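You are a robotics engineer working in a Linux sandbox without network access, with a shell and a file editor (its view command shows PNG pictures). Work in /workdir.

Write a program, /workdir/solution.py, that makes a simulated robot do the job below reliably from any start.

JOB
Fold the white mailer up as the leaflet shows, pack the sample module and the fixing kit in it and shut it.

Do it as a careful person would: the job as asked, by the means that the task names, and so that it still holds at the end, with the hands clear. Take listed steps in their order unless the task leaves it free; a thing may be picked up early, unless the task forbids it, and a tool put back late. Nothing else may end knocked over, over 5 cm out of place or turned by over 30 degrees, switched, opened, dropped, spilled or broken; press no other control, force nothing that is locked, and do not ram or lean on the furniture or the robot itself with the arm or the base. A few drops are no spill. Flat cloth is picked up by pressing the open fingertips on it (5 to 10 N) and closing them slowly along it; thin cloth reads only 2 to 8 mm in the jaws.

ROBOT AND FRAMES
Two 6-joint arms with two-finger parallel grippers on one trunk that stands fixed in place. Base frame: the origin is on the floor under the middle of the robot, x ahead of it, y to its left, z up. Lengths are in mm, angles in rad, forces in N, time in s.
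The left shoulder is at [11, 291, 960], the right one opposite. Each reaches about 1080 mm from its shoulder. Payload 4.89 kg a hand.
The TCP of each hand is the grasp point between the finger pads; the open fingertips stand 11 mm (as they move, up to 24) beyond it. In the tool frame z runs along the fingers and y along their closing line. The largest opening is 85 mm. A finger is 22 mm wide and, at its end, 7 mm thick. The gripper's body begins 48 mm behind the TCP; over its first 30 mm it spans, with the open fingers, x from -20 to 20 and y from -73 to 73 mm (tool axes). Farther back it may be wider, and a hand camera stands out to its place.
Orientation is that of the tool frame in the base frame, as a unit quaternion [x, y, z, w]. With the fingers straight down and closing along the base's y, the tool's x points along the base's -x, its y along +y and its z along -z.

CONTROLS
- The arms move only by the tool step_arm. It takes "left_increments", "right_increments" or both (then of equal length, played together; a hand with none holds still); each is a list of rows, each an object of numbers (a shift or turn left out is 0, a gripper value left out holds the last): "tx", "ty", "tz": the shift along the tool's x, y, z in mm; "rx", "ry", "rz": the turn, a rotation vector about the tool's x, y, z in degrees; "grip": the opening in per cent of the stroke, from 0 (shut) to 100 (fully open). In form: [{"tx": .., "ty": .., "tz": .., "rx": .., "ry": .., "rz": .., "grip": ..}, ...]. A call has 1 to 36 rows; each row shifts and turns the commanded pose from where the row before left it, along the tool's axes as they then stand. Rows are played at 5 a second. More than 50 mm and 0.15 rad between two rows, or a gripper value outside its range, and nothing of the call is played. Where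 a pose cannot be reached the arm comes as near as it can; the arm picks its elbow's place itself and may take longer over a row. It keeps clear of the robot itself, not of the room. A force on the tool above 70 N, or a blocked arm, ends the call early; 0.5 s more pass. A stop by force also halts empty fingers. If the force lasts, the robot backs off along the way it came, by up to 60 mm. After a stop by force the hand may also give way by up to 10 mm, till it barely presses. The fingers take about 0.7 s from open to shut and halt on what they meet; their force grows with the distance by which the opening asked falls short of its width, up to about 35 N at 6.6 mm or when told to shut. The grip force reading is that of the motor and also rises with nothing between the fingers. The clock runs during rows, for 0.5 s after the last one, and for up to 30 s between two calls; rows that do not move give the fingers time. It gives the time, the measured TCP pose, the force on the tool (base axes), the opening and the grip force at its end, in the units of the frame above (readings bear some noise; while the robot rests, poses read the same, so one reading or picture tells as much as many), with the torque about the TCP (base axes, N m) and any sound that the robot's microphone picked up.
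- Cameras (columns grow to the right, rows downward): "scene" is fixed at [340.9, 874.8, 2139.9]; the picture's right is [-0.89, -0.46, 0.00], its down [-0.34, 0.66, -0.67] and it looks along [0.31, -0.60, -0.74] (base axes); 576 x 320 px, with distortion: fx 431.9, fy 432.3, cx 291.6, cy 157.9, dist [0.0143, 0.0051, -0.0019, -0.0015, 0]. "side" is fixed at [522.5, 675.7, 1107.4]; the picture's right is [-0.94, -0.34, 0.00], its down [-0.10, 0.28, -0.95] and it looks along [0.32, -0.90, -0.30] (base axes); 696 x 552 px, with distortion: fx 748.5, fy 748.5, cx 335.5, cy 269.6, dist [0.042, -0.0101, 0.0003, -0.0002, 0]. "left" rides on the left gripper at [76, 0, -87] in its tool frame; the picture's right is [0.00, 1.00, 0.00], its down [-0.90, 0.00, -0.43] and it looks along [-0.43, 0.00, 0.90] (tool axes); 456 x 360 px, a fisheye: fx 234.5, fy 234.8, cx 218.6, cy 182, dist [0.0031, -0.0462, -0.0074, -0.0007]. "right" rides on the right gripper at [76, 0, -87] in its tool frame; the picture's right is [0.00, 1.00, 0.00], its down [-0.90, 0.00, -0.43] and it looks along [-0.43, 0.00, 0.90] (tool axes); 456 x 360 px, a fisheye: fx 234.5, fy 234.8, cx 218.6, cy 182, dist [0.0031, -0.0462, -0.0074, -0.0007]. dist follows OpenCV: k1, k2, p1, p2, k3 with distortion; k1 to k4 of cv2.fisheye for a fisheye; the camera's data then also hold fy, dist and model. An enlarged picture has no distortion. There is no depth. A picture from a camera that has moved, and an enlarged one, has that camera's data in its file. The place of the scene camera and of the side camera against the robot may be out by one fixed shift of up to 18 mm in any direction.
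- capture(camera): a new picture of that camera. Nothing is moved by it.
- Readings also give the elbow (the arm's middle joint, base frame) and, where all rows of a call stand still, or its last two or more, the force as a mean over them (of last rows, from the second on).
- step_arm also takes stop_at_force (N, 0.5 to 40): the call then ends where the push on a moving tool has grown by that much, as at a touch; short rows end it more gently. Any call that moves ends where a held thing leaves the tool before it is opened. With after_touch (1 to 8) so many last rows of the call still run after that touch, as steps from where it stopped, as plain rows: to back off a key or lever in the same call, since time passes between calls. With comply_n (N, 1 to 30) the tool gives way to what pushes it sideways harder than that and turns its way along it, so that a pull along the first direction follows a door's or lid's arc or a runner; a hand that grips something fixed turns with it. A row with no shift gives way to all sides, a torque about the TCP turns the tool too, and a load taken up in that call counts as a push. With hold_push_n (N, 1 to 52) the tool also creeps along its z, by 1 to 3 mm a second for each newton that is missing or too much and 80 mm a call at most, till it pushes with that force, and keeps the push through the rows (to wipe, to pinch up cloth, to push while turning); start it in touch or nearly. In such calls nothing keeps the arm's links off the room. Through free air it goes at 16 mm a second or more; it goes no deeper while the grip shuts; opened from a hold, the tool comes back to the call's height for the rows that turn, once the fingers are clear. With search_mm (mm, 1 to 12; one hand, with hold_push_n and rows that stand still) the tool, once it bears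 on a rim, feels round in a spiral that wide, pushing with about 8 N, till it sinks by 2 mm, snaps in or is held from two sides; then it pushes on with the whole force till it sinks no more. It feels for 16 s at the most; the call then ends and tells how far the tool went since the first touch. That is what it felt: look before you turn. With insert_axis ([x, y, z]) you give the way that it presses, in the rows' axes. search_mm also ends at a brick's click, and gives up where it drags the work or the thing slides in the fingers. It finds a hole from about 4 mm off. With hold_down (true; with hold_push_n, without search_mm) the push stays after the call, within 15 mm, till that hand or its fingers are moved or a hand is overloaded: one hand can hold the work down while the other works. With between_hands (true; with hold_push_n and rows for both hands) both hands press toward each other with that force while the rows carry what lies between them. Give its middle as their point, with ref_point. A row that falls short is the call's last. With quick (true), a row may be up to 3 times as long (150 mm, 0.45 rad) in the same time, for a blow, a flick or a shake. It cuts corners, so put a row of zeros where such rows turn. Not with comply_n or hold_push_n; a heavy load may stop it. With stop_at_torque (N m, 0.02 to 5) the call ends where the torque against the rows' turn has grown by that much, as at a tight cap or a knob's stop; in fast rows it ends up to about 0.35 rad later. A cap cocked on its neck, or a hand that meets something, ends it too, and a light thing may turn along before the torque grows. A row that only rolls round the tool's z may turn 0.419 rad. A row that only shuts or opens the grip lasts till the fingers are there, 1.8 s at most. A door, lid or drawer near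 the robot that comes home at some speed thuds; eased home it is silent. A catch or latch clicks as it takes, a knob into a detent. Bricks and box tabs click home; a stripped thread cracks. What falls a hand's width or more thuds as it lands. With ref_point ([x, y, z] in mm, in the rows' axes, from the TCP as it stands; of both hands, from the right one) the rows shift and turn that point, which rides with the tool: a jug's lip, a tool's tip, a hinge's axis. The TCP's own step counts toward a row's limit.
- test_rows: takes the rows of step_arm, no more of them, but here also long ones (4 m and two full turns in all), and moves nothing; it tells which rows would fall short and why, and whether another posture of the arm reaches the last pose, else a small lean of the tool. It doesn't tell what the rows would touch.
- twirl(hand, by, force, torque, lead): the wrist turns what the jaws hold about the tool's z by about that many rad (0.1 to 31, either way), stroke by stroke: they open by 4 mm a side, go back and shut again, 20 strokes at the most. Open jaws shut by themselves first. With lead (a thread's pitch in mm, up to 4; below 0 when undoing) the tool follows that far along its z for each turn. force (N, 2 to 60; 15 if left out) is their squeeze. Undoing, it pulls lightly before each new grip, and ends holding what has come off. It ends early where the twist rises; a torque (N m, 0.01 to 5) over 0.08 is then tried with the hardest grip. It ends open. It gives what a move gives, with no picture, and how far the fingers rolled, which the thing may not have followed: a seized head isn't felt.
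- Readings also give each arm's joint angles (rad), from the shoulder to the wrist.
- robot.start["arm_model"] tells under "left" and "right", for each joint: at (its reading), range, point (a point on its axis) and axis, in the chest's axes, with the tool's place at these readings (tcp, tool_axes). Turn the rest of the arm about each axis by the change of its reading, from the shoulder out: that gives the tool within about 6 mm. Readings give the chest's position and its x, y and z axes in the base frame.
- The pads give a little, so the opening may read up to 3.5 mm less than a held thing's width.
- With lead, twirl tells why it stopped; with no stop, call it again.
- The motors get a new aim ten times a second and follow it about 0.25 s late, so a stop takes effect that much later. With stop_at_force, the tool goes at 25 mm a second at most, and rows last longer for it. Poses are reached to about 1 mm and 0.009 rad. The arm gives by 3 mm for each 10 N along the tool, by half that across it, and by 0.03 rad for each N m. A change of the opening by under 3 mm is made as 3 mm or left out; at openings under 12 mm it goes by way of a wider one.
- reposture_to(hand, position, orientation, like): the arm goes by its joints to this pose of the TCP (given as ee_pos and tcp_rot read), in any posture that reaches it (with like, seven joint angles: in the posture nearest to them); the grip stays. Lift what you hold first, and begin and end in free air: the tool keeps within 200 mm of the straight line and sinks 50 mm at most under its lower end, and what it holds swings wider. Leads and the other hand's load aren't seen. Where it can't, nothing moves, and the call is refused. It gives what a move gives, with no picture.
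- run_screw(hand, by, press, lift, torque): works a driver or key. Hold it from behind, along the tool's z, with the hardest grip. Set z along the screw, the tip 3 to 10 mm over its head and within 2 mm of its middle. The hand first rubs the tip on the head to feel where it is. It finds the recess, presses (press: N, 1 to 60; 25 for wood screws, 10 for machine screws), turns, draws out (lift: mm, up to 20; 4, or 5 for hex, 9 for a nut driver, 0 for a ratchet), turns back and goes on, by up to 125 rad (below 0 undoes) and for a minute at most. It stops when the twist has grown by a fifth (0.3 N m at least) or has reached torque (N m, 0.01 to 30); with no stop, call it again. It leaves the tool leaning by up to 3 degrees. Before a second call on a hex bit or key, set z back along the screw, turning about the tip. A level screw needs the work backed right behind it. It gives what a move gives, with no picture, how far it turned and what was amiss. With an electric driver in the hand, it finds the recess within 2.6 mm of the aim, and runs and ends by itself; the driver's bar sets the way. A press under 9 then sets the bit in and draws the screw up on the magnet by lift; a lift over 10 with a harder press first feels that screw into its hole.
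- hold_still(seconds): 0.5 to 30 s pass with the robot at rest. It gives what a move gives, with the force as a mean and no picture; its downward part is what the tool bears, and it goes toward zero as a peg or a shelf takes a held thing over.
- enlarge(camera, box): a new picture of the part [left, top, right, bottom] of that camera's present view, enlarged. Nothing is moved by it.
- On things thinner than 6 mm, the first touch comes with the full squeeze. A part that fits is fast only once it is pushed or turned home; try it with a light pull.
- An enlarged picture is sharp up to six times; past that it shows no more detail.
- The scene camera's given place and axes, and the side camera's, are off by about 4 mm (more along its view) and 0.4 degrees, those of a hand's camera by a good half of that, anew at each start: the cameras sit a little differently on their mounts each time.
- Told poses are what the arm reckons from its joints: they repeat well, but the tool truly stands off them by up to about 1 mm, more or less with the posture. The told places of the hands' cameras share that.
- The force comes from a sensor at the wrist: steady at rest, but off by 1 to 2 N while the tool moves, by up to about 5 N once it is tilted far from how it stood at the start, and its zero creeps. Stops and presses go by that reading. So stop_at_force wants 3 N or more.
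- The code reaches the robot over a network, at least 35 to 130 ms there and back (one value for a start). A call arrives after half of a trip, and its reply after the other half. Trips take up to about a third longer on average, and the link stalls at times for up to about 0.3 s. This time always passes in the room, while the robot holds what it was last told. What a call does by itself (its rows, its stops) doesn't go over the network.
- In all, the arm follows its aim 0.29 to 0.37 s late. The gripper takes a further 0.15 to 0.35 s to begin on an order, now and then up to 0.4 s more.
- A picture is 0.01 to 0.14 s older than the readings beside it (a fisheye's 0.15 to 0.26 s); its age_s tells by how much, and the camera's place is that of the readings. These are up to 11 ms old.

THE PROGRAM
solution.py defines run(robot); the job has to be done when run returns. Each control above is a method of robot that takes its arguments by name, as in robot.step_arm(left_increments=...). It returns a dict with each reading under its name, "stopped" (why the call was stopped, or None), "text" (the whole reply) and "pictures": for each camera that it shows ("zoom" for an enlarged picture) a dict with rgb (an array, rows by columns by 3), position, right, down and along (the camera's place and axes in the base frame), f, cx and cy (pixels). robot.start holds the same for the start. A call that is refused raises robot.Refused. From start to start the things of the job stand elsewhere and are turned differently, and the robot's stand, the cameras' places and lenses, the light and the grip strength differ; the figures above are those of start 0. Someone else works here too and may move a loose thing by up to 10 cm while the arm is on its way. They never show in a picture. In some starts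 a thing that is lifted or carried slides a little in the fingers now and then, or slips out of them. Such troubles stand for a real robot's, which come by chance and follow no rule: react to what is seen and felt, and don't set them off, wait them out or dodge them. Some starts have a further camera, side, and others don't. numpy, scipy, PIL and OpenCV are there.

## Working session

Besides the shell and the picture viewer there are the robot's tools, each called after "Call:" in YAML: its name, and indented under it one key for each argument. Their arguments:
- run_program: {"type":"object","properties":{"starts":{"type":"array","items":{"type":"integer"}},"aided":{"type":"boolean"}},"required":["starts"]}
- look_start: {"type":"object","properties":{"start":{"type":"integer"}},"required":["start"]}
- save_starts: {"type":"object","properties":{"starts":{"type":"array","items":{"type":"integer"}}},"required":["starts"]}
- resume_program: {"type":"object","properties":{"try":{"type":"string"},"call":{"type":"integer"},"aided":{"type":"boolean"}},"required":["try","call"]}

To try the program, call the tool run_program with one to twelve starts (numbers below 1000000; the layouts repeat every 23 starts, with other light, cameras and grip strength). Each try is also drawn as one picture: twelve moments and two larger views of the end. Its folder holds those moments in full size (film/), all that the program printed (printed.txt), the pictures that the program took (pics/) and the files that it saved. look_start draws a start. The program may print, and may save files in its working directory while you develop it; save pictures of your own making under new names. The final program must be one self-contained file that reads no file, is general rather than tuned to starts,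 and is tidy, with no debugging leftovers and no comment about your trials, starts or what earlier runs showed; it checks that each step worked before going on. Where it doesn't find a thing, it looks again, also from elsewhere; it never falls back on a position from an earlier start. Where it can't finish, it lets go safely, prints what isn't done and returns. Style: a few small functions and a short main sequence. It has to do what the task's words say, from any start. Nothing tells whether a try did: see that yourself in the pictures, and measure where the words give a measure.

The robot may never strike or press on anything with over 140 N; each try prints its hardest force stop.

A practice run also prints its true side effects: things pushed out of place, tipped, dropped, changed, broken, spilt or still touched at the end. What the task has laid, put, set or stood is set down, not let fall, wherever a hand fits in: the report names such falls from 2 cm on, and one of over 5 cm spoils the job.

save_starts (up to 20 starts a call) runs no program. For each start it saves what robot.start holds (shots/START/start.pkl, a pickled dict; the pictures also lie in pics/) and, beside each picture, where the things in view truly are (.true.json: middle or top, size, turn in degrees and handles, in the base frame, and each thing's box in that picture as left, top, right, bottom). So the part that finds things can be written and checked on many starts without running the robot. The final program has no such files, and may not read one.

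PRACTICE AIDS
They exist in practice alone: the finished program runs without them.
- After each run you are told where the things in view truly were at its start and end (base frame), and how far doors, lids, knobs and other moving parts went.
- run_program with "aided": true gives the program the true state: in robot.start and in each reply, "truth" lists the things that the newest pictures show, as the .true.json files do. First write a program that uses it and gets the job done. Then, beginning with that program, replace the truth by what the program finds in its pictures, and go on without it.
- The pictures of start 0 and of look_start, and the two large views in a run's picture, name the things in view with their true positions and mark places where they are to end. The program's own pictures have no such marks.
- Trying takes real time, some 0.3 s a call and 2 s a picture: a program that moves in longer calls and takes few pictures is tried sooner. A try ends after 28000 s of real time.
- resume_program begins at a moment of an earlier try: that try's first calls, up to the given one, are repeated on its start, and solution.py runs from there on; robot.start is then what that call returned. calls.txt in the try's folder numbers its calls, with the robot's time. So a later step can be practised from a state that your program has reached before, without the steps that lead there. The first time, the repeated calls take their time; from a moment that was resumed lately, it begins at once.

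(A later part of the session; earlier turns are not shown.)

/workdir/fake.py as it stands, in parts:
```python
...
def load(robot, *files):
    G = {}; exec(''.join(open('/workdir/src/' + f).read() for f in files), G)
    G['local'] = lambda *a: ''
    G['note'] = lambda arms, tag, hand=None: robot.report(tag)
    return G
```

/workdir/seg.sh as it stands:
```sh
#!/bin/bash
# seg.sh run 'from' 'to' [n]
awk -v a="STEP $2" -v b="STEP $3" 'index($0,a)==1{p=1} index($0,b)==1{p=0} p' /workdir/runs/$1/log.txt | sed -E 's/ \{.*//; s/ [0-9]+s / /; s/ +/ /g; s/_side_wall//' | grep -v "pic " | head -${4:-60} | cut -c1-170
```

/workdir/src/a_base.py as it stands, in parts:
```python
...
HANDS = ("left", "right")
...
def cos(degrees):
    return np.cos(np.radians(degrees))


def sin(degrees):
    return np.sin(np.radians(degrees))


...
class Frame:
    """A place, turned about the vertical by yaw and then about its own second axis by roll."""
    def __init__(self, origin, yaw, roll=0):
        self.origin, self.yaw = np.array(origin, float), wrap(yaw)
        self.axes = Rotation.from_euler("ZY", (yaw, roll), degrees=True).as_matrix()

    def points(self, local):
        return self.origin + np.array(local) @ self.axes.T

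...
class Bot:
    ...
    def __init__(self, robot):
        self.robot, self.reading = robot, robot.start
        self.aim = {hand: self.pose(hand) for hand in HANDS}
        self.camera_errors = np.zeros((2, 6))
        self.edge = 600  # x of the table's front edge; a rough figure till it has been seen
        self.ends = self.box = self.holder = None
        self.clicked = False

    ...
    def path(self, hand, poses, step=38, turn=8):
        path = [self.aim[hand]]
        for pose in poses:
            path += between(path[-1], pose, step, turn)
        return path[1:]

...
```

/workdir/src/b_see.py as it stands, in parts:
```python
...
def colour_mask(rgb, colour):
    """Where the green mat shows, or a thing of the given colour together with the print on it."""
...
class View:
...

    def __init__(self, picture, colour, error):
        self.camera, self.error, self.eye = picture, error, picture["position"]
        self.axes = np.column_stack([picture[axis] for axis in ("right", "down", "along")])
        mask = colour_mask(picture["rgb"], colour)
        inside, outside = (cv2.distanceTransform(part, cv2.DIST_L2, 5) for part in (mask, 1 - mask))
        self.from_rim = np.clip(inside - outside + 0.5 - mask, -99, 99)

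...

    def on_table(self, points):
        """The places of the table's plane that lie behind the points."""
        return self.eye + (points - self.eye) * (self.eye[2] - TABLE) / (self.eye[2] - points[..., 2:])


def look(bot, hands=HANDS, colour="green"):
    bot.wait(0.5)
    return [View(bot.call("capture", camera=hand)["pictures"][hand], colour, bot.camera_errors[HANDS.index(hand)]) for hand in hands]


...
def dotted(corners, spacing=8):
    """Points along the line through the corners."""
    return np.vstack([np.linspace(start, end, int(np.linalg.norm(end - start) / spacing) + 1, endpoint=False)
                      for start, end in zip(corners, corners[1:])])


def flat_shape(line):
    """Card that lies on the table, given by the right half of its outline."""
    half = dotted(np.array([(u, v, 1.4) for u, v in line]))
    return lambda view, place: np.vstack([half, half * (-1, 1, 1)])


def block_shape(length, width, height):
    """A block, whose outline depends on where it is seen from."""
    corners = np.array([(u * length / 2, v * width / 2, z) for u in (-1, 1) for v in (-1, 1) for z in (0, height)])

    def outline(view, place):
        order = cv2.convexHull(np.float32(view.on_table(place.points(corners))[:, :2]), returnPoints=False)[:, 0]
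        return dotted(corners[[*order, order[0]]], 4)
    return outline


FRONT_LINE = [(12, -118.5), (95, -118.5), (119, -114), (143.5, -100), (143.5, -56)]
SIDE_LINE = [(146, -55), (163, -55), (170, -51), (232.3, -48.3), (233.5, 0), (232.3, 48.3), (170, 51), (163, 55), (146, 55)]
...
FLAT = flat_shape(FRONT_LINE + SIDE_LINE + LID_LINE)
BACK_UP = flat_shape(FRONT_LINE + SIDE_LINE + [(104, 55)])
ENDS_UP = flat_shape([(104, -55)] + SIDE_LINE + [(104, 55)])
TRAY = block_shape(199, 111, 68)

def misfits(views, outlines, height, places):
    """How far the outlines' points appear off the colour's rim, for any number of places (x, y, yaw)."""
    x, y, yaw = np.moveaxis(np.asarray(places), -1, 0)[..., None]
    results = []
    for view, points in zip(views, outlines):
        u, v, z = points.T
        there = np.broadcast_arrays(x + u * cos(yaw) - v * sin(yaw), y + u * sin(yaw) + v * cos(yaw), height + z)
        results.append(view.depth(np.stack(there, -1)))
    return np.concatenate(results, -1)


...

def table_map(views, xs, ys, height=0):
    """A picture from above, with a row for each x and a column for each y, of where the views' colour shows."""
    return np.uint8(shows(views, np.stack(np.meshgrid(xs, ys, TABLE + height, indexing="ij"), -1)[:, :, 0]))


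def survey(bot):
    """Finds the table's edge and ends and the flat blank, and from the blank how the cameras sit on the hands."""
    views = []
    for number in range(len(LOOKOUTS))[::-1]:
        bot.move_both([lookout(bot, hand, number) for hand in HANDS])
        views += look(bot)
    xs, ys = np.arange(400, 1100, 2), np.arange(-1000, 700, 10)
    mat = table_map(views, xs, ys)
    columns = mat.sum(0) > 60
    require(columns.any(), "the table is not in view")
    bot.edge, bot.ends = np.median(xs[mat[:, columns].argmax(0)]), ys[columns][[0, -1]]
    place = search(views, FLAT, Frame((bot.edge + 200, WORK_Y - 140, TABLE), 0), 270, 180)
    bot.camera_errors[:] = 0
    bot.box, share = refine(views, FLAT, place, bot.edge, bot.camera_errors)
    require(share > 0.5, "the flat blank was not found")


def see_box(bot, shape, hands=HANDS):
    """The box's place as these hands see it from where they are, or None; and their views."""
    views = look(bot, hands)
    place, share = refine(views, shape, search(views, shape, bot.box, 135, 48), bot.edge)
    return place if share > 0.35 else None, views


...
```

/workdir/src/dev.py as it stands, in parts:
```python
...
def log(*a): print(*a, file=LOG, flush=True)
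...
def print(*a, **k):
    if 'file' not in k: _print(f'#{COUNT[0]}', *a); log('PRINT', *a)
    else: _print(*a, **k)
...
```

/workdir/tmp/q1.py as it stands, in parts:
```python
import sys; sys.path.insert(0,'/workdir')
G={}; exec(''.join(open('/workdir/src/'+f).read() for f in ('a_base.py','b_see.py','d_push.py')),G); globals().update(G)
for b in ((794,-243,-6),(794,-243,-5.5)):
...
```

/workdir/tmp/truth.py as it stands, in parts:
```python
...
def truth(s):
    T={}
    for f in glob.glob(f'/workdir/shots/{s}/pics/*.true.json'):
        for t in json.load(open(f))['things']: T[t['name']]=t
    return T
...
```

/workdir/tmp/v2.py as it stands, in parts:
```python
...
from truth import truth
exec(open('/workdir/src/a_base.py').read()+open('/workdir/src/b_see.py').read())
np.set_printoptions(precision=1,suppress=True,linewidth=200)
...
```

Call:
resume_program:
  try: "038_start22"
  call: 75
  aided: true

```text
start 22: the program ran to its end; ended at 104 s after 10 calls; force stops 0; side effects: none; picture: runs/041_start22/film.png
truly, at the start (base frame, mm): white mailer middle [852.0, -341.0, 741.0], turned 39.0 degrees; sample module middle [889.0, 206.0, 752.0], turned -161.0 degrees; white mailer inside top [850.0, -338.0, 743.0], turned 39.0 degrees; fixing kit middle [705.0, -621.0, 749.0], turned -3.0 degrees; white mailer left inner wall middle [696.0, -469.0, 741.0], turned to 0.0 degrees (shut 90.0, open 0.0); white mailer left wall top middle [723.0, -447.0, 741.0], turned to 0.0 degrees (shut 90.0, open 0.0); white mailer left back ear middle [706.0, -351.0, 741.0], turned to 0.0 degrees (shut 90.0, open 0.0); white mailer left lid wing middle [658.0, -279.0, 741.0], turned to 0.0 degrees (shut 90.0, open 0.0); white mailer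 tuck flap middle [692.0, -146.0, 741.0], turned to -0.0 degrees (shut 90.0, open 0.0); white mailer left outer wall middle [751.0, -424.0, 741.0], turned to -0.0 degrees (shut 90.0, open 0.0); white mailer lid middle [744.0, -208.0, 741.0], turned to -0.0 degrees (shut 90.0, open 0.0); white mailer left front ear middle [814.0, -482.0, 741.0], turned to -0.0 degrees (shut 90.0, open 0.0); white mailer right lid wing middle [829.0, -138.0, 741.0], turned to 0.0 degrees (shut 90.0, open 0.0); white mailer back wall middle [797.0, -274.0, 741.0], turned to -0.0 degrees (shut 90.0, open 0.0)
truly, at the end (base frame, mm): white mailer middle [799.0, -240.0, 742.0], turned -4.0 degrees; sample module middle [812.0, 270.0, 752.0], turned -180.0 degrees; white mailer inside top [800.0, -236.0, 743.0], turned -4.0 degrees; fixing kit middle [705.0, -621.0, 749.0], turned -3.0 degrees; white mailer left front ear middle [675.0, -316.0, 742.0], turned to 0.0 degrees (shut 90.0, open 0.0); white mailer left wall top middle [633.0, -227.0, 742.0], turned to -0.0 degrees (shut 90.0, open 0.0); white mailer left outer wall middle [669.0, -230.0, 742.0], turned to 0.0 degrees (shut 90.0, open 0.0); white mailer left inner wall middle [598.0, -225.0, 742.0], turned to 0.1 degrees (shut 90.0, open 0.0); white mailer left back ear middle [687.0, -146.0, 742.0], turned to 0.0 degrees (shut 90.0, open 0.0); white mailer front wall middle [793.0, -326.0, 742.0], turned to 0.0 degrees (shut 90.0, open 0.0); white mailer back wall middle [806.0, -153.0, 742.0], turned to -0.0 degrees (shut 90.0, open 0.0); white mailer left lid wing middle [701.0, -60.0, 742.0], turned to 0.0 degrees (shut 90.0, open 0.0); white mailer right front ear middle [912.0, -333.0, 742.0], turned to 0.0 degrees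 (shut 90.0, open 0.0); white mailer lid middle [812.0, -69.0, 742.0], turned to 0.0 degrees (shut 90.0, open 0.0); white mailer right outer wall middle [930.0, -249.0, 742.0], turned to -0.0 degrees (shut 90.0, open 0.0); white mailer right back ear middle [924.0, -163.0, 742.0], turned to 0.0 degrees (shut 90.0, open 0.0)
truly, parts that move: white mailer left inner wall turns from 90 (shut) to 0 (open) degrees: 0 at the start, 0 to 0.1 on the way, 0.1 at the end; white mailer left wall top turns from 90 (shut) to 0 (open) degrees: 0 at the start, 0 to 0 on the way, -0 at the end; white mailer left back ear turns from 90 (shut) to 0 (open) degrees: 0 at the start, 0 to 0 on the way, 0 at the end; white mailer left lid wing turns from 90 (shut) to 0 (open) degrees: 0 at the start, 0 to 0 on the way, 0 at the end; white mailer tuck flap turns from 90 (shut) to 0 (open) degrees: -0 at the start, -0 to -0 on the way, -0 at the end; white mailer left outer wall turns from 90 (shut) to 0 (open) degrees: -0 at the start, -0 to -0 on the way, 0 at the end; white mailer lid turns from 90 (shut) to 0 (open) degrees: -0 at the start, -0 to -0 on the way, 0 at the end; white mailer left front ear turns from 90 (shut) to 0 (open) degrees: -0 at the start, -0 to -0 on the way, 0 at the end
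#1 False [ 627.2 -300.9  737.7] [ 625.  -301.5  739.9] [-5.2 -1.3  6.7] [ 793. -241.  742.] -6.0 {}
#2 False [ 629.3 -300.3  737.7] [ 628.5 -300.6  739.9] [-4.9 -0.3  8.2] [ 793. -241.  742.] -6.0 {}
#3 False [ 631.4 -299.6  737.7] [ 630.4 -300.   739.9] [-5.7 -0.8  8.5] [ 793. -241.  742.] -6.0 {}
#4 False [ 633.6 -299.   737.7] [ 632.  -299.6  739.9] [-5.9 -0.7  9. ] [ 794. -241.  742.] -5.0 {}
#5 False [ 635.7 -298.3  737.7] [ 634.2 -298.9  739.8] [-5.7 -0.8  8.2] [ 796. -240.  742.] -5.0 {}
#6 False [ 637.9 -297.7  737.7] [ 636.5 -298.   739.8] [-4.8 -3.   6.9] [ 798. -240.  742.] -5.0 {}
#7 False [ 640.  -297.   737.7] [ 638.5 -296.7  739.7] [-6.1  0.1  6.6] [ 799. -240.  742.] -4.0 {}
```

```bash
cd /workdir && ./seg.sh 038_start15 "locking the right" "zz" 110 | cut -c1-150
```

```text
STEP locking the right wall
#215 hold_for:663 l F=-1,0,1 w=2.9 z=16 F=90 
#216 hold_for:669 r F=0,1,1 w=0.0 z=171 
#217 right_back_wall:721 r F=0,1,1 w=0.0 z=115 rbe=84 
#218 right_back_wall:722 r F=2,0,3 w=0.0 z=121 F=92 B=93 ro=41 lfe=88 lbe=88 rbe=88 rw=10 box(709,-61,743;-90,2) 
#219 right_back_wall:723 r F=0,0,0 w=0.0 z=170 F=90 B=87 lfe=86 lbe=84 rbe=84 box(710,-61,742;-90,0) 
#220 roll:736 r F=0,1,1 w=0.0 z=55 
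#221 roll:737 r F=0,0,1 w=48.2 z=89 ro=79 rt=3 ri=3 rbe=88 rw=1 
#222 roll:738 r F=0,-2,2 w=48.2 z=83 ro=90 rt=46 ri=12 rfe=90 rbe=90 
#223 roll:739 r F=0,0,3 w=48.2 z=37 rt=99 ri=27 
#224 roll:740 r F=0,-3,4 w=31.7 z=17 ri=56 
#225 roll:741 r F=0,-2,0 w=21.2 z=20 rt=84 ri=82 
#226 roll:742 r F=0,-3,-2 w=14.0 z=22 rt=71 ri=104 
#227 roll:743 r F=1,-5,-1 w=10.4 z=21 rt=69 ri=110 box(710,-59,742;-89,0) 
#228 roll:744 r F=0,0,0 w=29.5 z=23 box(710,-61,742;-90,0) 
#229 roll:746 r F=0,0,0 w=29.5 z=96 
#230 roll:747 r F=0,0,0 w=0.0 z=96 
#231 roll:748 r F=0,0,0 w=0.0 z=73 
#232 roll:749 r F=-5,1,22 w=0.0 z=68 
#233 roll:750 r F=0,0,0 w=0.0 z=139 
PRINT Trouble with locking the right wall: the side wall's tabs did not click home
#234 withdraw:222 r F=0,0,0 w=0.0 z=145 
#235 withdraw:223 r F=0,0,0 w=0.0 z=270 
#236 withdraw:224 r F=0,0,0 w=0.0 z=290 
#237 hold_for:663 l F=0,0,0 w=2.9 z=16 
#238 hold_for:669 r F=0,1,1 w=0.0 z=170 
#239 right_back_wall:721 r F=0,1,1 w=0.0 z=115 
#240 right_back_wall:722 r F=3,0,1 w=0.0 z=120 B=91 lbe=87 rw=13 box(708,-62,743;-91,2) 
#241 right_back_wall:723 r F=0,1,1 w=0.0 z=170 box(710,-61,742;-90,0) 
#242 roll:736 r F=0,1,1 w=0.0 z=55 
#243 roll:737 r F=0,1,1 w=47.9 z=89 ri=108 rw=1 
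#244 roll:738 r F=0,0,1 w=47.9 z=82 
#245 roll:739 r F=0,0,0 w=47.9 z=36 
#246 roll:740 r F=1,-2,2 w=29.9 z=16 B=89 rt=74 ri=84 lbe=84 
#247 roll:741 r F=0,0,1 w=18.7 z=19 ri=104 STOP stopped in row 3 (right hand): the held thing left the tool; stopped in row 3 (right hand): the held t
#248 roll:741 r F=0,-1,1 w=17.3 z=19 rt=75 
#249 roll:742 r F=0,0,-1 w=13.0 z=22 
#250 roll:743 r F=-1,-3,1 w=9.7 z=21 rt=78 
#251 roll:744 r F=0,0,0 w=29.9 z=22 ri=101 
#252 roll:746 r F=0,0,0 w=29.9 z=95 
#253 roll:747 r F=0,0,0 w=0.0 z=95 
#254 roll:748 r F=0,-1,1 w=0.0 z=73 
#255 roll:749 r F=-5,0,21 w=0.0 z=67 rt=95 ri=86 heard: click, click
#256 roll:750 r F=0,0,0 w=0.0 z=140 
STEP locking the left wall
#257 take_front_wall:634 r F=0,0,0 w=60.1 z=76 
#258 take_front_wall:635 r F=0,0,0 w=60.1 z=22 
#259 take_front_wall:636 r F=2,-1,0 w=2.9 z=15 
#260 let_go:643 l F=0,0,-1 w=43.9 z=19 
#261 let_go:644 l F=-1,-1,-1 w=0.0 z=211 
#262 hold_for:669 l F=-1,-1,-1 w=0.0 z=171 
#263 roll:736 l F=-1,-2,-1 w=0.0 z=55 
#264 roll:737 l F=-1,-1,0 w=47.9 z=89 lo=77 lt=3 li=3 lfe=89 lbe=88 
#265 roll:738 l F=0,1,0 w=47.9 z=83 lo=90 lt=43 li=13 lbe=90 box(709,-63,742;-91,0) 
#266 roll:739 l F=0,0,2 w=47.9 z=38 lt=100 li=29 
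#267 roll:740 l F=0,-1,1 w=31.0 z=17 li=59 
#268 roll:741 l F=-1,-6,2 w=19.4 z=21 lt=83 li=85 box(709,-60,742;-90,0) 
#269 roll:742 l F=-2,-4,-2 w=14.0 z=23 lt=72 li=102 
#270 roll:743 l F=0,-3,2 w=9.4 z=22 li=110 
#271 roll:744 l F=0,0,-1 w=29.9 z=23 lt=79 li=101 box(709,-62,742;-90,0) 
#272 roll:746 l F=0,0,0 w=29.9 z=96 
#273 roll:747 l F=-1,0,0 w=0.0 z=96 
#274 roll:748 l F=0,1,0 w=0.0 z=73 
#275 roll:749 l F=-6,0,22 w=0.0 z=67 lt=91 li=89 heard: click, click
#276 roll:750 l F=0,0,-1 w=0.0 z=139 
STEP leaning the lid back
#277 hold_for:663 r F=0,0,0 w=2.9 z=15 
#278 hold_for:669 l F=-2,-2,-1 w=0.0 z=170 
#279 lean_lid_back:850 l F=0,-1,0 w=0.0 z=151 
#280 lean_lid_back:851 l F=-2,-1,2 w=0.0 z=121 B=85 L=-45 
#281 lean_lid_back:852 l F=0,0,-1 w=0.0 z=289 B=89 L=-22 
#282 let_go:643 r F=0,0,1 w=43.9 z=19 
#283 let_go:644 r F=0,0,0 w=0.0 z=289 
STEP packing the sample module
 FIT TRAY n=2 (710,-62;-90) share=0.74 err 1.2,0.2,-0.1
#287 spot_item:767 l F=0,0,0 w=85.0 z=289 r F=0,0,0 w=0.0 z=289 
#291 pick:810 l F=0,0,0 w=85.0 z=110 
 FIT item n=1 (813,271;180) share=1.00 err -1.9,1.4,-0.1
#294 pick:815 l F=0,1,0 w=85.0 z=40 
#295 pick:816 l F=1,1,1 w=85.0 z=13 
#296 pick:817 l F=-1,0,0 w=54.0 z=14 mod(814,271,752;-180,0) 
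#297 pack:862 l F=0,0,-1 w=54.0 z=106 L=-18 box(639,-230,742;-72,0) mod(710,-66,844;90,0) 
 FIT TRAY n=1 (644,8;-92) share=0.18 err 5.0,237.9,-20.4
PRINT Trouble with packing the sample module: the box has moved
#300 withdraw:222 l F=0,1,0 w=73.4 z=110 mod(710,-65,752;90,0) heard: thud
#301 withdraw:223 l F=0,0,-1 w=73.4 z=270 rt=93 
#302 withdraw:224 l F=-1,0,0 w=0.0 z=289 
#303 withdraw:224 r F=0,0,0 w=0.0 z=289 
 FIT TRAY n=2 (648,8;-89) share=0.23 err 9.7,239.1,-18.2
#307 find_box:383 l F=-1,0,0 w=0.0 z=260 r F=0,0,1 w=0.0 z=260 
 FIT TRAY n=2 (661,45;-91) share=0.11 err 22.9,276.3,-19.9
#311 find_box:386 l F=0,0,0 w=0.0 z=288 r F=0,0,0 w=0.0 z=289 
#312 find_box:383 l F=0,0,-1 w=0.0 z=259 r F=0,0,1 w=0.0 z=259 
 FIT TRAY n=2 (650,-10;-89) share=0.19 err 11.6,221.1,-18.3
#316 find_box:386 l F=0,0,0 w=0.0 z=289 r F=0,1,0 w=0.0 z=289 
PRINT Trouble with packing the sample module: the box was not found
#317 withdraw:224 l F=0,0,0 w=0.0 z=288 
#318 withdraw:224 r F=0,0,0 w=0.0 z=289 
 FIT TRAY n=2 (648,9;-89) share=0.23 err 9.8,240.1,-18.3
#322 find_box:383 l F=0,0,0 w=0.0 z=259 r F=0,0,0 w=0.0 z=260 
 FIT TRAY n=2 (661,45;-91) share=0.11 err 23.4,276.5,-20.0
#326 find_box:386 l F=0,0,0 w=0.0 z=289 r F=1,0,0 w=0.0 z=290 
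#327 find_box:383 l F=0,1,0 w=0.0 z=258 r F=0,0,1 w=0.0 z=260 
 FIT TRAY n=2 (650,-10;-89) share=0.19 err 12.2,221.2,-18.3
#331 find_box:386 l F=0,1,0 w=0.0 z=288 r F=0,0,0 w=0.0 z=289 
PRINT Trouble with packing the sample module: the box was not found
#332 withdraw:224 l F=0,0,-1 w=0.0 z=288 
#333 withdraw:224 r F=0,1,0 w=0.0 z=289 
PRINT GAVE UP at packing the sample module
```

```bash
cd /workdir && ls runs/038_start13/pics | head -8; ls runs/038_start13/pics | wc -l; head -c 600 runs/038_start13/pics/$(ls runs/038_start13/pics | grep json | sed -n 8p); echo; head -c 500 runs/038_start13/truth.jsonl; echo; wc -l runs/038_start13/truth.jsonl; ./seg.sh 038_start13 "raising the front" "zz" 70 | cut -c1-150
```

```text
000_left.json
000_left.png
000_right.json
000_right.png
000_scene.json
000_scene.png
000_side.json
000_side.png
96
{"position": [683.4, -431.1, 1110.7], "right": [-0.9386, 0.345, 0.0034], "down": [0.3127, 0.8466, 0.4307], "along": [0.1457, 0.4054, -0.9025], "f": 234.5, "cx": 218.6, "cy": 182.0, "fy": 234.8, "dist": [0.0031, -0.0462, -0.0074, -0.0007], "model": "fisheye", "age_s": 0.168}
{"call": 3, "cam": "left", "by": "survey", "truth": {"white mailer": {"centre": [779.0, -307.0, 741.0], "yaw": -9.0, "tilt": 0}, "sample module": {"centre": [716.0, 166.0, 752.0], "yaw": 96.0, "tilt": 0}, "inside": {"yaw": -9.0}, "fixing kit": {"centre": [717.0, -532.0, 749.0], "yaw": -8.0, "tilt": 0}, "left lid wing": {"centre": [697.0, -120.0, 741.0], "now": 0.0}, "left front ear": {"centre": [649.0, -372.0, 741.0], "now": -0.0}, "tuck flap": {"centre": [819.0, -57.0, 741.0], "now": -0.0}, "le
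44 runs/038_start13/truth.jsonl
STEP raising the front wall
 FIT BACK_UP n=2 (687,-175;37) share=0.69 err 1.9,2.8,-0.3
#96 carry_by_lid:568 l F=0,0,0 w=80.8 z=251 
 FIT BACK_UP n=1 (686,-175;37) share=0.88 err 1.3,2.8,-0.4
#99 carry_by_lid:570 l F=0,0,0 w=80.8 z=190 
#100 carry_by_lid:571 l F=0,0,1 w=2.8 z=191 B=83 T=-5 box(687,-179,741;37,0) 
#101 carry_by_lid:573 l F=0,0,0 w=2.8 z=225 B=73 L=11 T=-3 box(656,-65,767;-65,9) 
#102 carry_by_lid:574 l F=1,-1,4 w=2.8 z=192 B=80 box(651,-67,742;-65,0) 
#103 carry_by_lid:575 l F=0,0,0 w=70.0 z=190 B=78 L=14 
#104 carry_by_lid:576 l F=-1,0,0 w=0.0 z=289 
 FIT BACK_UP n=2 (653,-65;-65) share=0.88 err 1.7,1.7,-0.0
#108 hold_down:507 r F=-2,-2,1 w=0.0 z=12 box(651,-63,742;-63,0) 
#109 hold_down:508 r F=-7,0,20 w=0.0 z=7 
 FIT BACK_UP n=1 (654,-63;-63) share=0.79 err 3.2,-0.3,-0.1
#112 scoop:536 l F=1,0,0 w=0.0 z=-16 
#113 scoop:537 l F=-2,0,0 w=0.0 z=-17 F=6 
#114 raise_front_wall:598 l F=-10,2,8 w=0.0 z=33 F=143 lfe=-16 rfe=-16 box(655,-59,741;-66,0) 
#115 raise_front_wall:599 lfe=-22 rfe=-22 
#116 raise_front_wall:600 l F=2,1,1 w=0.0 z=42 F=83 lfe=-9 rfe=-9 
#117 raise_front_wall:601 l F=1,1,0 w=0.0 z=76 
#118 let_up:514 r F=0,0,-1 w=0.0 z=283 
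#119 raise_front_wall:603 l F=-1,0,0 w=0.0 z=290 
 FIT ENDS_UP n=2 (657,-58;-66) share=0.81 err 2.1,1.3,-0.1
 CLEAR [ 6.6 13.8 20.9]
STEP setting the box square
 FIT ENDS_UP n=2 (657,-58;-66) share=0.81 err 1.9,1.3,-0.0
#126 take_front_wall:634 l F=0,0,0 w=59.8 z=73 
#127 take_front_wall:635 l F=0,0,0 w=59.8 z=21 
#128 take_front_wall:636 l F=0,-1,0 w=2.8 z=14 F=75 
#129 bring_to_workplace:653 l F=0,0,0 w=2.8 z=15 box(707,-61,742;-90,0) 
 FIT ENDS_UP n=1 (698,-60;-87) share=0.54 err -9.2,1.4,3.5
PRINT Trouble with setting the box square: the box has moved
#132 withdraw:222 l F=0,0,0 w=24.8 z=20 
#133 withdraw:223 l F=0,0,0 w=24.8 z=269 
#134 withdraw:224 l F=0,0,0 w=0.0 z=289 
#135 withdraw:224 r F=0,1,-1 w=0.0 z=290 
 FIT ENDS_UP n=2 (708,-59;-90) share=0.81 err 0.6,2.2,0.2
#139 take_front_wall:634 l F=0,0,0 w=60.5 z=73 
#140 take_front_wall:635 l F=0,0,1 w=60.5 z=21 
#141 take_front_wall:636 l F=0,0,0 w=3.1 z=15 
#142 bring_to_workplace:653 l F=0,0,1 w=2.8 z=14 
 FIT ENDS_UP n=1 (694,-61;-85) share=0.53 err -12.8,1.3,4.5
PRINT Trouble with setting the box square: the box has moved
#145 withdraw:222 l F=0,0,0 w=24.8 z=20 
#146 withdraw:223 l F=0,-1,-1 w=24.8 z=269 
#147 withdraw:224 l F=0,0,0 w=0.0 z=289 
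#148 withdraw:224 r F=0,0,-1 w=0.0 z=290 
 FIT ENDS_UP n=2 (708,-60;-90) share=0.85 err 0.9,2.2,0.0
#152 take_front_wall:634 l F=0,-1,0 w=59.5 z=73 
#153 take_front_wall:635 l F=0,-1,0 w=59.5 z=21 
#154 take_front_wall:636 l F=0,0,0 w=2.8 z=15 
#155 bring_to_workplace:653 l F=0,0,0 w=2.8 z=15 
 FIT ENDS_UP n=1 (697,-61;-86) share=0.55 err -10.1,0.7,3.6
PRINT Trouble with setting the box square: the box has moved
#158 withdraw:222 l F=0,0,0 w=24.8 z=19 
#159 withdraw:223 l F=0,-1,0 w=24.8 z=270 
#160 withdraw:224 l F=-1,0,0 w=0.0 z=289 
#161 withdraw:224 r F=0,0,0 w=0.0 z=290 
PRINT GAVE UP at setting the box square
```

```bash
cd /workdir && cat > tmp/vh.py <<'E'
"""offline access to the pictures of dev runs"""
import sys, json, glob, os, re, numpy as np, cv2
def source(*files):
    G = {}; exec(''.join(open('/workdir/src/' + f).read() for f in files), G); return G
def picture(path):
    d = json.load(open(path[:-4] + '.json')); d = {k: np.array(v) if isinstance(v, list) else v for k, v in d.items()}
    d['rgb'] = cv2.imread(path)[..., ::-1]; return d
def looks(run):
    """each look: step name, caller, truth, [(cam, path)], state"""
    run = '/workdir/runs/' + run
    pics = sorted(p for p in glob.glob(run + '/pics/*.png') if not os.path.basename(p).startswith('000'))
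    caps = [json.loads(l) for l in open(run + '/truth.jsonl')]
    steps = [(l[5:l.index('{') - 1], json.loads(l[l.index('{'):])) for l in open(run + '/log.txt') if l.startswith('STEP')]
    out = []
    for c, p in zip(caps, pics):
        assert c['cam'] in p, (c, p)
        name, state = [s for s in steps if s[1]['call'] < c['call']][-1]
        if out and out[-1]['last'] == c['call'] - 1: out[-1]['pics'].append((c['cam'], p)); out[-1]['last'] = c['call']; out[-1]['truth'] = c['truth']
        else: out.append(dict(step=name, by=c['by'], truth=c['truth'], pics=[(c['cam'], p)], state=state, last=c['call'], call=c['call']))
    return out
def views(G, lk, colour='green'):
    return [G['View'](picture(p), colour, np.array(lk['state']['errors'][G['HANDS'].index(cam)])) for cam, p in lk['pics']]
def true_box(G, lk):
    t = lk['truth']['white mailer']; return G['Frame']((*t['centre'][:2], 740), t['yaw'])
def project(v, points):
    local = (points - v.eye) @ v.axes
    x, y, z = np.moveaxis(local + v.error[:3] + np.cross(v.error[3:] / 600, local), -1, 0)
    r = np.hypot(x, y) + 1e-9; a = np.arctan2(r, z); s = a * np.polyval([*v.camera['dist'][::-1], 1], np.minimum(a, 1.3) ** 2) / r
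    return np.stack([v.camera['cx'] - .5 + v.camera['f'] * s * x, v.camera['cy'] - .5 + v.camera['fy'] * s * y], -1)
def overlay(v, sets, k=2):
    im = cv2.resize(np.ascontiguousarray(v.camera['rgb'][..., ::-1]), None, fx=k, fy=k, interpolation=cv2.INTER_CUBIC)
    for P, col in sets:
        for p in project(v, P): cv2.circle(im, tuple(int(round((c + .5) * k - .5)) for c in p), 1, col, -1)
    return im
E
cat > tmp/w1.py <<'E'
import sys; sys.path.insert(0, '/workdir/tmp')
from vh import *
G = source('a_base.py', 'b_see.py')
ims = []
for run, call, shape in (('038_start13', 131, 'ENDS_UP'), ('038_start4', 109, 'BACK_UP'), ('038_start22', 160, 'BACK_UP')):
    lk = [l for l in looks(run) if l['call'] <= call <= l['last']][0]; t = true_box(G, lk)
    for v in views(G, lk): ims.append(overlay(v, [(t.points(G[shape](v, t)), (0, 0, 255))], 1.4))
ims.append(0 * ims[0])
cv2.imwrite('/workdir/tmp/a.png', np.vstack([np.hstack(ims[:3]), np.hstack(ims[3:6])]))
E
python3 tmp/w1.py
```

```text
(no output)
```

View /workdir/tmp/a.png

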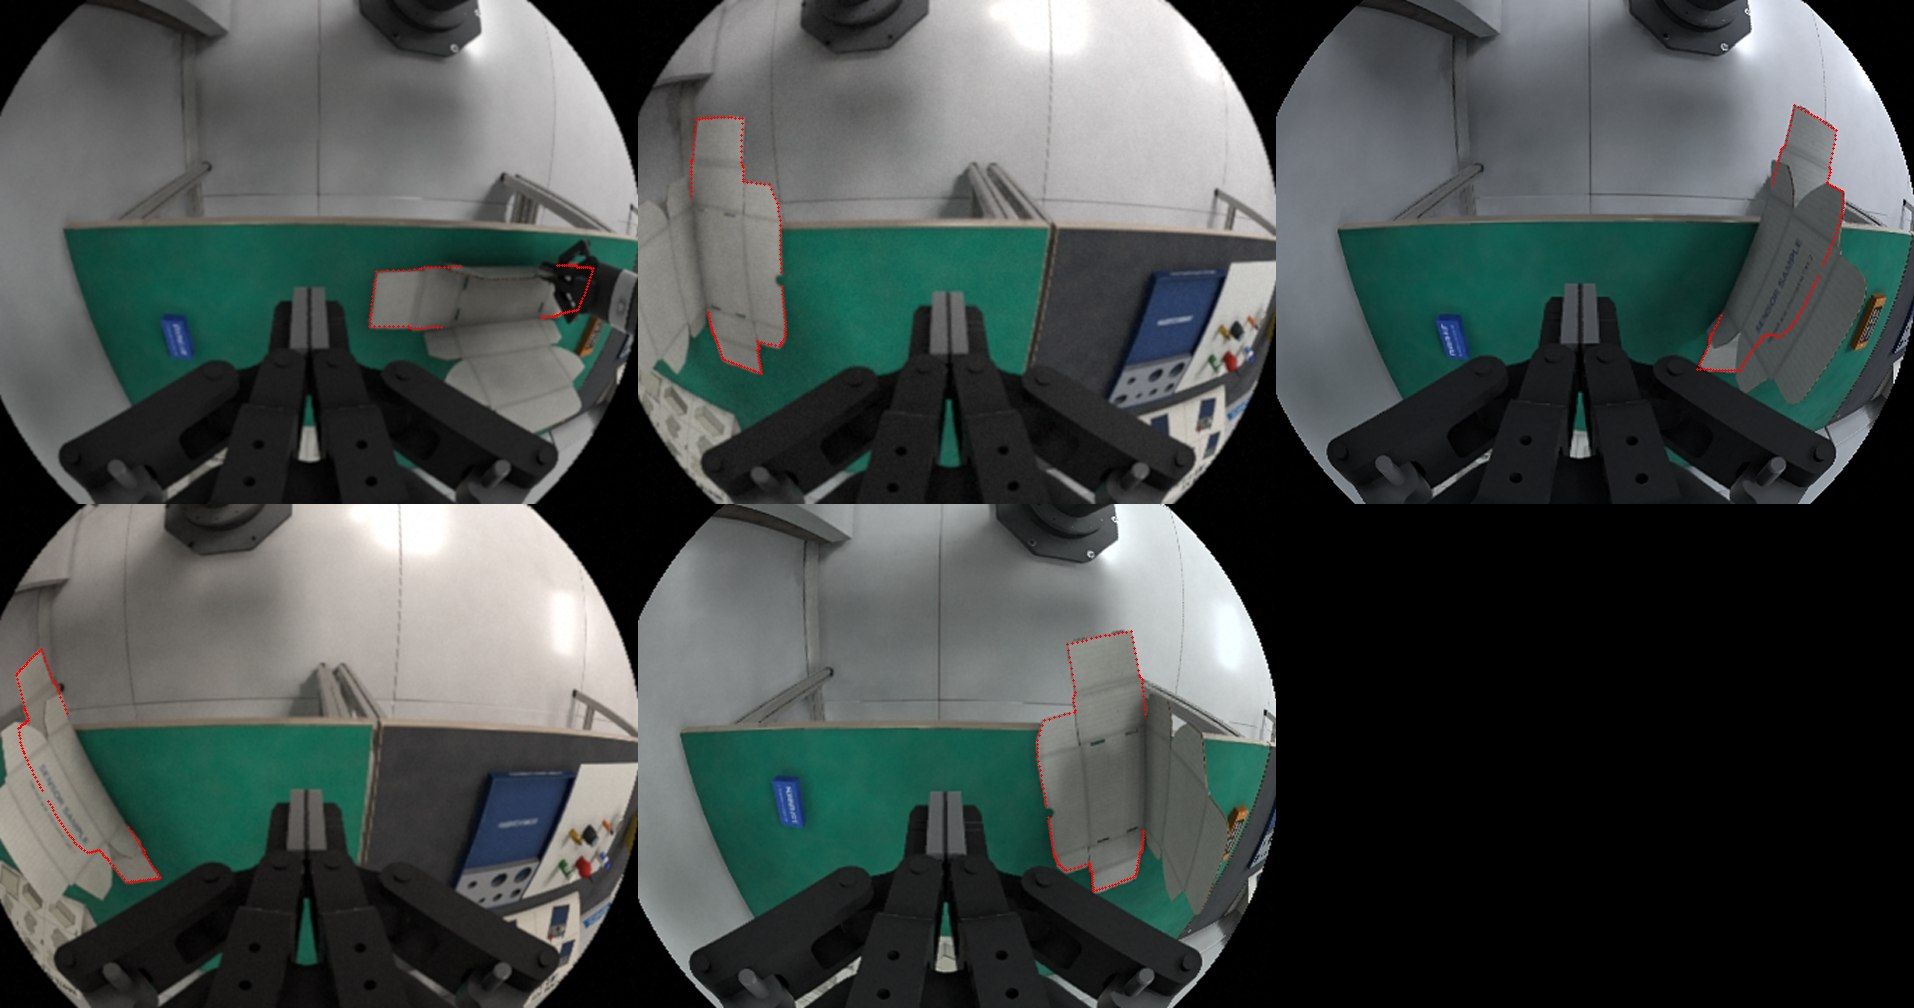

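```bash
cd /workdir && cp -r src src_038 && python3 - <<'E'
import re
p='/workdir/src/b_see.py'; s=open(p).read()
old=s[s.index('def flat_shape(line):'):s.index('def block_shape')]
new='''def flat_shape(line, *walls):
    """Card that lies on the table, given by the right half of its outline. Walls (v from, v to, height) hide some of it."""
    half = dotted(np.array([(u, v, 1.4) for u, v in line]))
    points = np.vstack([half, half * (-1, 1, 1)])

    def outline(view, place):
        u, v, z = np.linspace(points, (view.eye - place.origin) @ place.axes, 80).T
        return points[~np.any([(abs(u) < 148) & (near < v) & (v < far) & (z < top) for near, far, top in walls] + [z < 0], (0, 2))]
    return outline


'''
s=s.replace(old,new)
s=s.replace('''BACK_UP = flat_shape(FRONT_LINE + SIDE_LINE + [(104, 55)])
ENDS_UP = flat_shape([(104, -55)] + SIDE_LINE + [(104, 55)])''','''BACK_UP = flat_shape(FRONT_LINE + SIDE_LINE, (40, 75, 230))
ENDS_UP = flat_shape(SIDE_LINE, (40, 75, 230), (-72, -50, 66))''')
old=s[s.index('def misfits('):s.index('def table_map')]
new='''def sighted(view, shape, place):
    """The points of the shape's outline that should show in the view against the mat."""
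    points = shape(view, place)
    there = place.points(points)
    return points[(view.on_table(there)[:, 0] > view.edge + 10) & ~view.is_blind(there)]


def misfits(views, outlines, height, places):
    """How far the outlines' points appear off the colour's rim, for any number of places (x, y, yaw)."""
    x, y, yaw = np.moveaxis(np.asarray(places), -1, 0)[..., None]
    results = []
    for view, points in zip(views, outlines):
        u, v, z = points.T
        there = np.broadcast_arrays(x + u * cos(yaw) - v * sin(yaw), y + u * sin(yaw) + v * cos(yaw), height + z)
        results.append(view.depth(np.stack(there, -1)))
    return np.concatenate(results, -1)


def search(views, shape, place, reach, turn):
    """The place within reach and turn of this one where the shape's outline best follows the colour's rim."""
    for step, twist in ((15, 8), (6, 3), (2.5, 1)):
        outlines = [points[::len(points) // 60 + 1] for points in (sighted(view, shape, place) for view in views)]
        shifts, turns = np.arange(-reach, reach + 1, step), np.arange(-turn, turn + 0.1, twist)
        places = (*place.origin[:2], place.yaw) + np.stack(np.meshgrid(shifts, shifts, turns), -1).reshape(-1, 3)
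        costs = [np.minimum(abs(misfits(views, outlines, place.origin[2], part)), 1.5 * step).sum(-1)
                 for part in np.array_split(places, len(places) // 4000 + 1)]
        x, y, yaw = places[np.argmin(np.concatenate(costs))]
        place, reach, turn = Frame((x, y, place.origin[2]), yaw), 2 * step, 2 * twist
    return place


def refine(views, shape, place, errors=np.zeros((0, 6))):
    """The best place near this one, and the share of the outline that fits. Given camera errors are corrected too."""
    outlines = [sighted(view, shape, place) for view in views]

    def residuals(values):
        errors[:] = values[4:].reshape(-1, 6)
        misses = misfits(views, outlines, place.origin[2], values[:3]) - values[3]
        return np.r_[misses / np.hypot(1, misses / 2.5), 2 * values[3:]]
    values = least_squares(residuals, np.r_[place.origin[:2], place.yaw, 0, errors.ravel()]).x
    fitting = abs(residuals(values)[:3 - len(values)]) < 2
    return Frame((*values[:2], place.origin[2]), values[2]), fitting.sum() / max(len(fitting), 30)


'''
s=s.replace(old,new)
old=s[s.index('    def __init__(self, picture, colour, error):'):s.index('    def on_table')]
new='''    def __init__(self, picture, colour, error, edge):
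        self.camera, self.error, self.edge, self.eye = picture, error, edge, picture["position"]
        self.axes = np.column_stack([picture[axis] for axis in ("right", "down", "along")])
        mask = colour_mask(picture["rgb"], colour)
        inside, outside = (cv2.distanceTransform(part, cv2.DIST_L2, 5) for part in (mask, 1 - mask))
        self.from_rim = np.clip(inside - outside + 0.5 - mask, -99, 99)
        brightness = cv2.blur(picture["rgb"].max(2), (3, 3))
        self.dark = cv2.dilate(np.uint8((brightness < 0.3 * np.percentile(brightness, 90)) & (mask == 0)), np.ones((5, 5)))

    def project(self, points):
        """The rows and columns of these points of the room, and how many mm a pixel spans there."""
        local = (points - self.eye) @ self.axes
        x, y, z = np.moveaxis(local + self.error[:3] + np.cross(self.error[3:] / 600, local), -1, 0)
        radius = np.hypot(x, y) + 1e-9
        angle = np.arctan2(radius, z)
        scale = angle * np.polyval([*self.camera["dist"][::-1], 1], np.minimum(angle, 1.3) ** 2) / radius
        pixels = self.camera["cy"] - 0.5 + self.camera["fy"] * scale * y, self.camera["cx"] - 0.5 + self.camera["f"] * scale * x
        return pixels, np.hypot(radius, z) / self.camera["f"]

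    def depth(self, points):
        """By how many mm the points appear inside the colour's rim (below 0: outside it)."""
        pixels, span = self.project(points)
        return map_coordinates(self.from_rim, pixels, order=1, cval=-99) * span

    def is_blind(self, points):
        """Whether the points lie outside the picture or behind one of the black grippers."""
        return map_coordinates(self.dark, self.project(points)[0], order=0, cval=1) > 0

'''
s=s.replace(old,new)
s=s.replace('bot.camera_errors[HANDS.index(hand)]) for hand in hands]','bot.camera_errors[HANDS.index(hand)], bot.edge)\n            for hand in hands]')
s=s.replace('refine(views, FLAT, place, bot.edge, bot.camera_errors)','refine(views, FLAT, place, bot.camera_errors)').replace('135, 48), bot.edge)','135, 48))')
open(p,'w').write(s)
p='/workdir/tmp/vh.py'; s=open(p).read()
s=s.replace("G['HANDS'].index(cam)]))","G['HANDS'].index(cam)]), lk['state']['edge'])"); open(p,'w').write(s)
E
cat > tmp/w2.py <<'E'
import sys, time; sys.path.insert(0, '/workdir/tmp')
from vh import *
G = source('a_base.py', 'b_see.py'); rng = np.random.default_rng(0); Frame = G['Frame']
def shape_of(lk):
    T = lk['truth']; a = lambda n: T.get(n, {}).get('now', 0)
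    if a('left outer wall') > 80 and a('right outer wall') > 80: return 'TRAY'
    return 'ENDS_UP' if a('front wall') > 40 else 'BACK_UP' if a('back wall') > 40 else 'FLAT'
res = {}
for run in sys.argv[2:]:
    for lk in looks(run):
        if lk['by'] != 'see_box': continue
        name = shape_of(lk)
        if name not in sys.argv[1]: continue
        t = true_box(G, lk); V = views(G, lk); shape = G[name]; out = []
        for d, r in ((3, 1), (100, 20)):
            a = rng.uniform(0, 6.28); g = Frame(t.origin + (d * np.cos(a), d * np.sin(a), 0), t.yaw + rng.uniform(-r, r))
            p, share = G['refine'](V, shape, G['search'](V, shape, g, 135, 48))
            e = (*(p.origin - t.origin)[:2], G['wrap'](p.yaw - t.yaw)); out.append((np.hypot(*e[:2]), abs(e[2]), share, e))
            res.setdefault((name, len(V), d), []).append(out[-1][:3])
        if any(o[0] > 4 or o[1] > 1.5 or o[2] < .6 for o in out):
            print(run, lk['call'], name, len(V), [len(G['sighted'](v, shape, t)) for v in V], *['| %.1f,%.1f,%.1f s=%.2f' % (*o[3], o[2]) for o in out])
for k, v in sorted(res.items()):
    v = np.array(v); print(k, len(v), 'median %.1f %.1f %.2f' % tuple(np.median(v, 0)), 'worst %.1f %.1f %.2f' % (*v.max(0)[:2], v[:, 2].min()))
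E
time python3 tmp/w2.py FLAT,BACK_UP,ENDS_UP,TRAY 038_start{0,3,4,13,15,22}
```

```text
038_start0 219 BACK_UP 1 [44] | 1.3,6.7,0.1 s=1.00 | 157.2,-143.3,9.1 s=0.16
038_start3 122 BACK_UP 2 [28, 73] | 1.1,-0.5,0.5 s=0.99 | 247.4,123.2,9.4 s=0.14
038_start3 139 BACK_UP 1 [44] | 1.1,-5.2,0.1 s=1.00 | -276.7,-169.8,-50.9 s=0.00
038_start4 99 FLAT 1 [109] | 1.6,-0.1,0.3 s=0.99 | 159.4,-109.4,17.0 s=0.10
038_start4 109 BACK_UP 2 [71, 9] | 5.0,-0.9,-0.3 s=0.95 | 5.0,-0.8,-0.3 s=0.96
038_start4 113 BACK_UP 2 [21, 13] | 3.2,-1.2,-0.2 s=0.91 | 18.7,77.8,-44.3 s=0.25
038_start4 118 BACK_UP 2 [71, 2] | 4.0,-0.5,-0.4 s=0.97 | 4.0,-0.5,-0.4 s=0.97
038_start4 122 BACK_UP 2 [71, 7] | 5.5,-1.4,-0.4 s=0.97 | 5.6,-1.4,-0.4 s=0.97
038_start4 126 BACK_UP 1 [71] | 4.2,-1.6,-0.4 s=0.96 | 4.2,-1.6,-0.4 s=0.96
038_start4 139 BACK_UP 1 [45] | 1.7,4.7,0.3 s=1.00 | -254.7,-105.4,-93.6 s=0.30
038_start4 273 TRAY 1 [112] | 1.4,-1.2,0.8 s=0.58 | 62.1,-145.0,90.6 s=0.38
038_start4 279 TRAY 2 [87, 112] | 1.7,-0.7,-0.3 s=0.46 | -142.6,220.7,-19.0 s=0.00
038_start4 283 TRAY 2 [9, 88] | 6.0,0.3,-4.1 s=0.50 | -141.6,-167.8,-41.1 s=0.00
038_start4 288 TRAY 2 [59, 113] | 62.9,31.1,13.9 s=0.16 | -13.5,43.9,65.1 s=0.10
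038_start4 294 TRAY 2 [90, 114] | 2.3,-0.7,-0.4 s=0.49 | 51.8,22.2,8.9 s=0.31
038_start4 298 TRAY 2 [10, 87] | 2.2,-1.7,-0.9 s=0.50 | -273.7,-202.6,-85.5 s=0.00
038_start4 303 TRAY 2 [60, 113] | 0.6,-0.4,-0.4 s=0.43 | 160.3,-96.7,28.6 s=0.15
038_start13 111 BACK_UP 1 [40] | 4.3,-2.5,-0.5 s=0.98 | -275.0,-196.9,-57.5 s=0.00
038_start13 131 ENDS_UP 1 [39] | 2.0,1.0,-0.0 s=1.00 | 13.8,1.1,-3.8 s=0.84
038_start15 122 BACK_UP 2 [73, 3] | 4.2,-0.5,-0.4 s=0.95 | 4.2,-0.5,-0.4 s=0.95
038_start15 125 BACK_UP 2 [73, 2] | 3.9,-0.5,-0.5 s=0.95 | 4.0,-0.5,-0.4 s=0.95
038_start15 142 BACK_UP 1 [44] | 3.4,7.8,0.8 s=0.98 | 3.5,7.9,0.8 s=1.00
038_start15 162 ENDS_UP 1 [39] | 2.8,-1.8,-0.1 s=1.00 | 61.3,-43.3,15.9 s=0.33
038_start15 299 TRAY 1 [113] | 1.4,-1.6,1.1 s=0.52 | 1.3,-1.7,1.1 s=0.52
038_start15 305 TRAY 2 [81, 115] | 29.3,19.4,24.9 s=0.31 | 162.7,-161.1,54.6 s=0.26
038_start15 309 TRAY 2 [1, 86] | 92.6,-32.9,-37.3 s=0.12 | 1.4,0.6,-0.3 s=0.41
038_start15 314 TRAY 2 [62, 113] | -0.7,-0.7,0.7 s=0.44 | 23.1,-179.9,64.6 s=0.14
038_start15 320 TRAY 2 [80, 110] | 0.6,-0.7,1.2 s=0.45 | 31.8,19.2,23.8 s=0.31
038_start15 324 TRAY 2 [2, 87] | 89.4,-30.9,-15.4 s=0.13 | 80.6,17.1,-11.5 s=0.40
038_start15 329 TRAY 2 [68, 113] | 0.8,-0.4,-0.2 s=0.49 | -139.7,204.6,-18.4 s=0.00
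038_start22 136 FLAT 1 [120] | 3.3,1.8,-0.5 s=0.98 | 3.8,1.6,-0.4 s=0.98
038_start22 164 BACK_UP 2 [0, 31] | 5.2,-0.2,0.1 s=0.97 | 6.3,-0.9,0.4 s=0.94
038_start22 168 BACK_UP 2 [25, 78] | 4.8,0.4,0.3 s=0.97 | 4.7,0.4,0.3 s=0.97
038_start22 172 BACK_UP 1 [78] | 6.3,1.1,0.3 s=0.99 | 6.3,1.1,0.3 s=1.00
038_start22 185 BACK_UP 1 [39] | 3.7,-8.2,-0.5 s=1.00 | 70.3,-75.8,-2.2 s=0.26
('BACK_UP', 1, 3) 12 median 5.0 0.4 0.99 worst 8.9 0.8 0.95
('BACK_UP', 1, 100) 12 median 7.5 0.7 0.95 worst 338.2 93.6 0.00
('BACK_UP', 2, 3) 21 median 3.3 0.3 0.97 worst 5.7 0.5 0.91
('BACK_UP', 2, 100) 21 median 3.4 0.4 0.97 worst 276.4 44.3 0.14
('ENDS_UP', 1, 3) 9 median 2.4 0.1 1.00 worst 3.4 0.6 1.00
('ENDS_UP', 1, 100) 9 median 2.5 0.4 1.00 worst 75.0 15.9 0.33
('ENDS_UP', 2, 3) 15 median 2.1 0.2 0.98 worst 2.7 0.3 0.94
('ENDS_UP', 2, 100) 15 median 2.1 0.2 0.99 worst 2.7 0.3 0.94
('FLAT', 1, 3) 32 median 1.9 0.4 0.94 worst 3.8 0.7 0.85
('FLAT', 1, 100) 32 median 2.0 0.4 0.94 worst 193.3 17.0 0.10
('FLAT', 2, 3) 32 median 1.8 0.2 0.95 worst 3.1 0.7 0.85
('FLAT', 2, 100) 32 median 1.9 0.2 0.95 worst 3.1 0.7 0.85
('TRAY', 1, 3) 2 median 2.0 0.9 0.55 worst 2.1 1.1 0.52
('TRAY', 1, 100) 2 median 79.9 45.9 0.45 worst 157.7 90.6 0.38
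('TRAY', 2, 3) 14 median 2.1 0.8 0.46 worst 98.3 37.3 0.12
('TRAY', 2, 100) 14 median 131.9 21.4 0.20 worst 340.5 85.5 0.00
real	0m22.428s
user	0m19.524s
sys	0m2.820s
```

```bash
cd /workdir && cat > tmp/w1.py <<'E'
import sys; sys.path.insert(0, '/workdir/tmp')
from vh import *
G = source('a_base.py', 'b_see.py')
ims = []
for arg in sys.argv[1:]:
    run, call, shape = arg.split(','); call = int(call); shape = G[shape]
    lk = [l for l in looks(run) if l['call'] <= call <= l['last']][0]; t = true_box(G, lk); V = views(G, lk)
    p, share = G['refine'](V, shape, t)
    for v in V:
        im = overlay(v, [(t.points(G['sighted'](v, shape, t)), (0, 0, 255)), (p.points(G['sighted'](v, shape, p)), (0, 255, 255))], 3)
        c = np.clip((project(v, t.origin[None])[0] * 3).astype(int), (300, 300), (456 * 3 - 300, 360 * 3 - 300)); ims.append(im[c[1] - 300:c[1] + 300, c[0] - 300:c[0] + 300])
while len(ims) % 3: ims.append(0 * ims[0])
cv2.imwrite('/workdir/tmp/a.png', np.vstack([np.hstack(ims[i:i + 3]) for i in range(0, len(ims), 3)]))
E
python3 tmp/w1.py 038_start22,185,BACK_UP 038_start22,172,BACK_UP 038_start15,142,BACK_UP 038_start15,320,TRAY 038_start15,299,TRAY
```

```text
(no output)
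```

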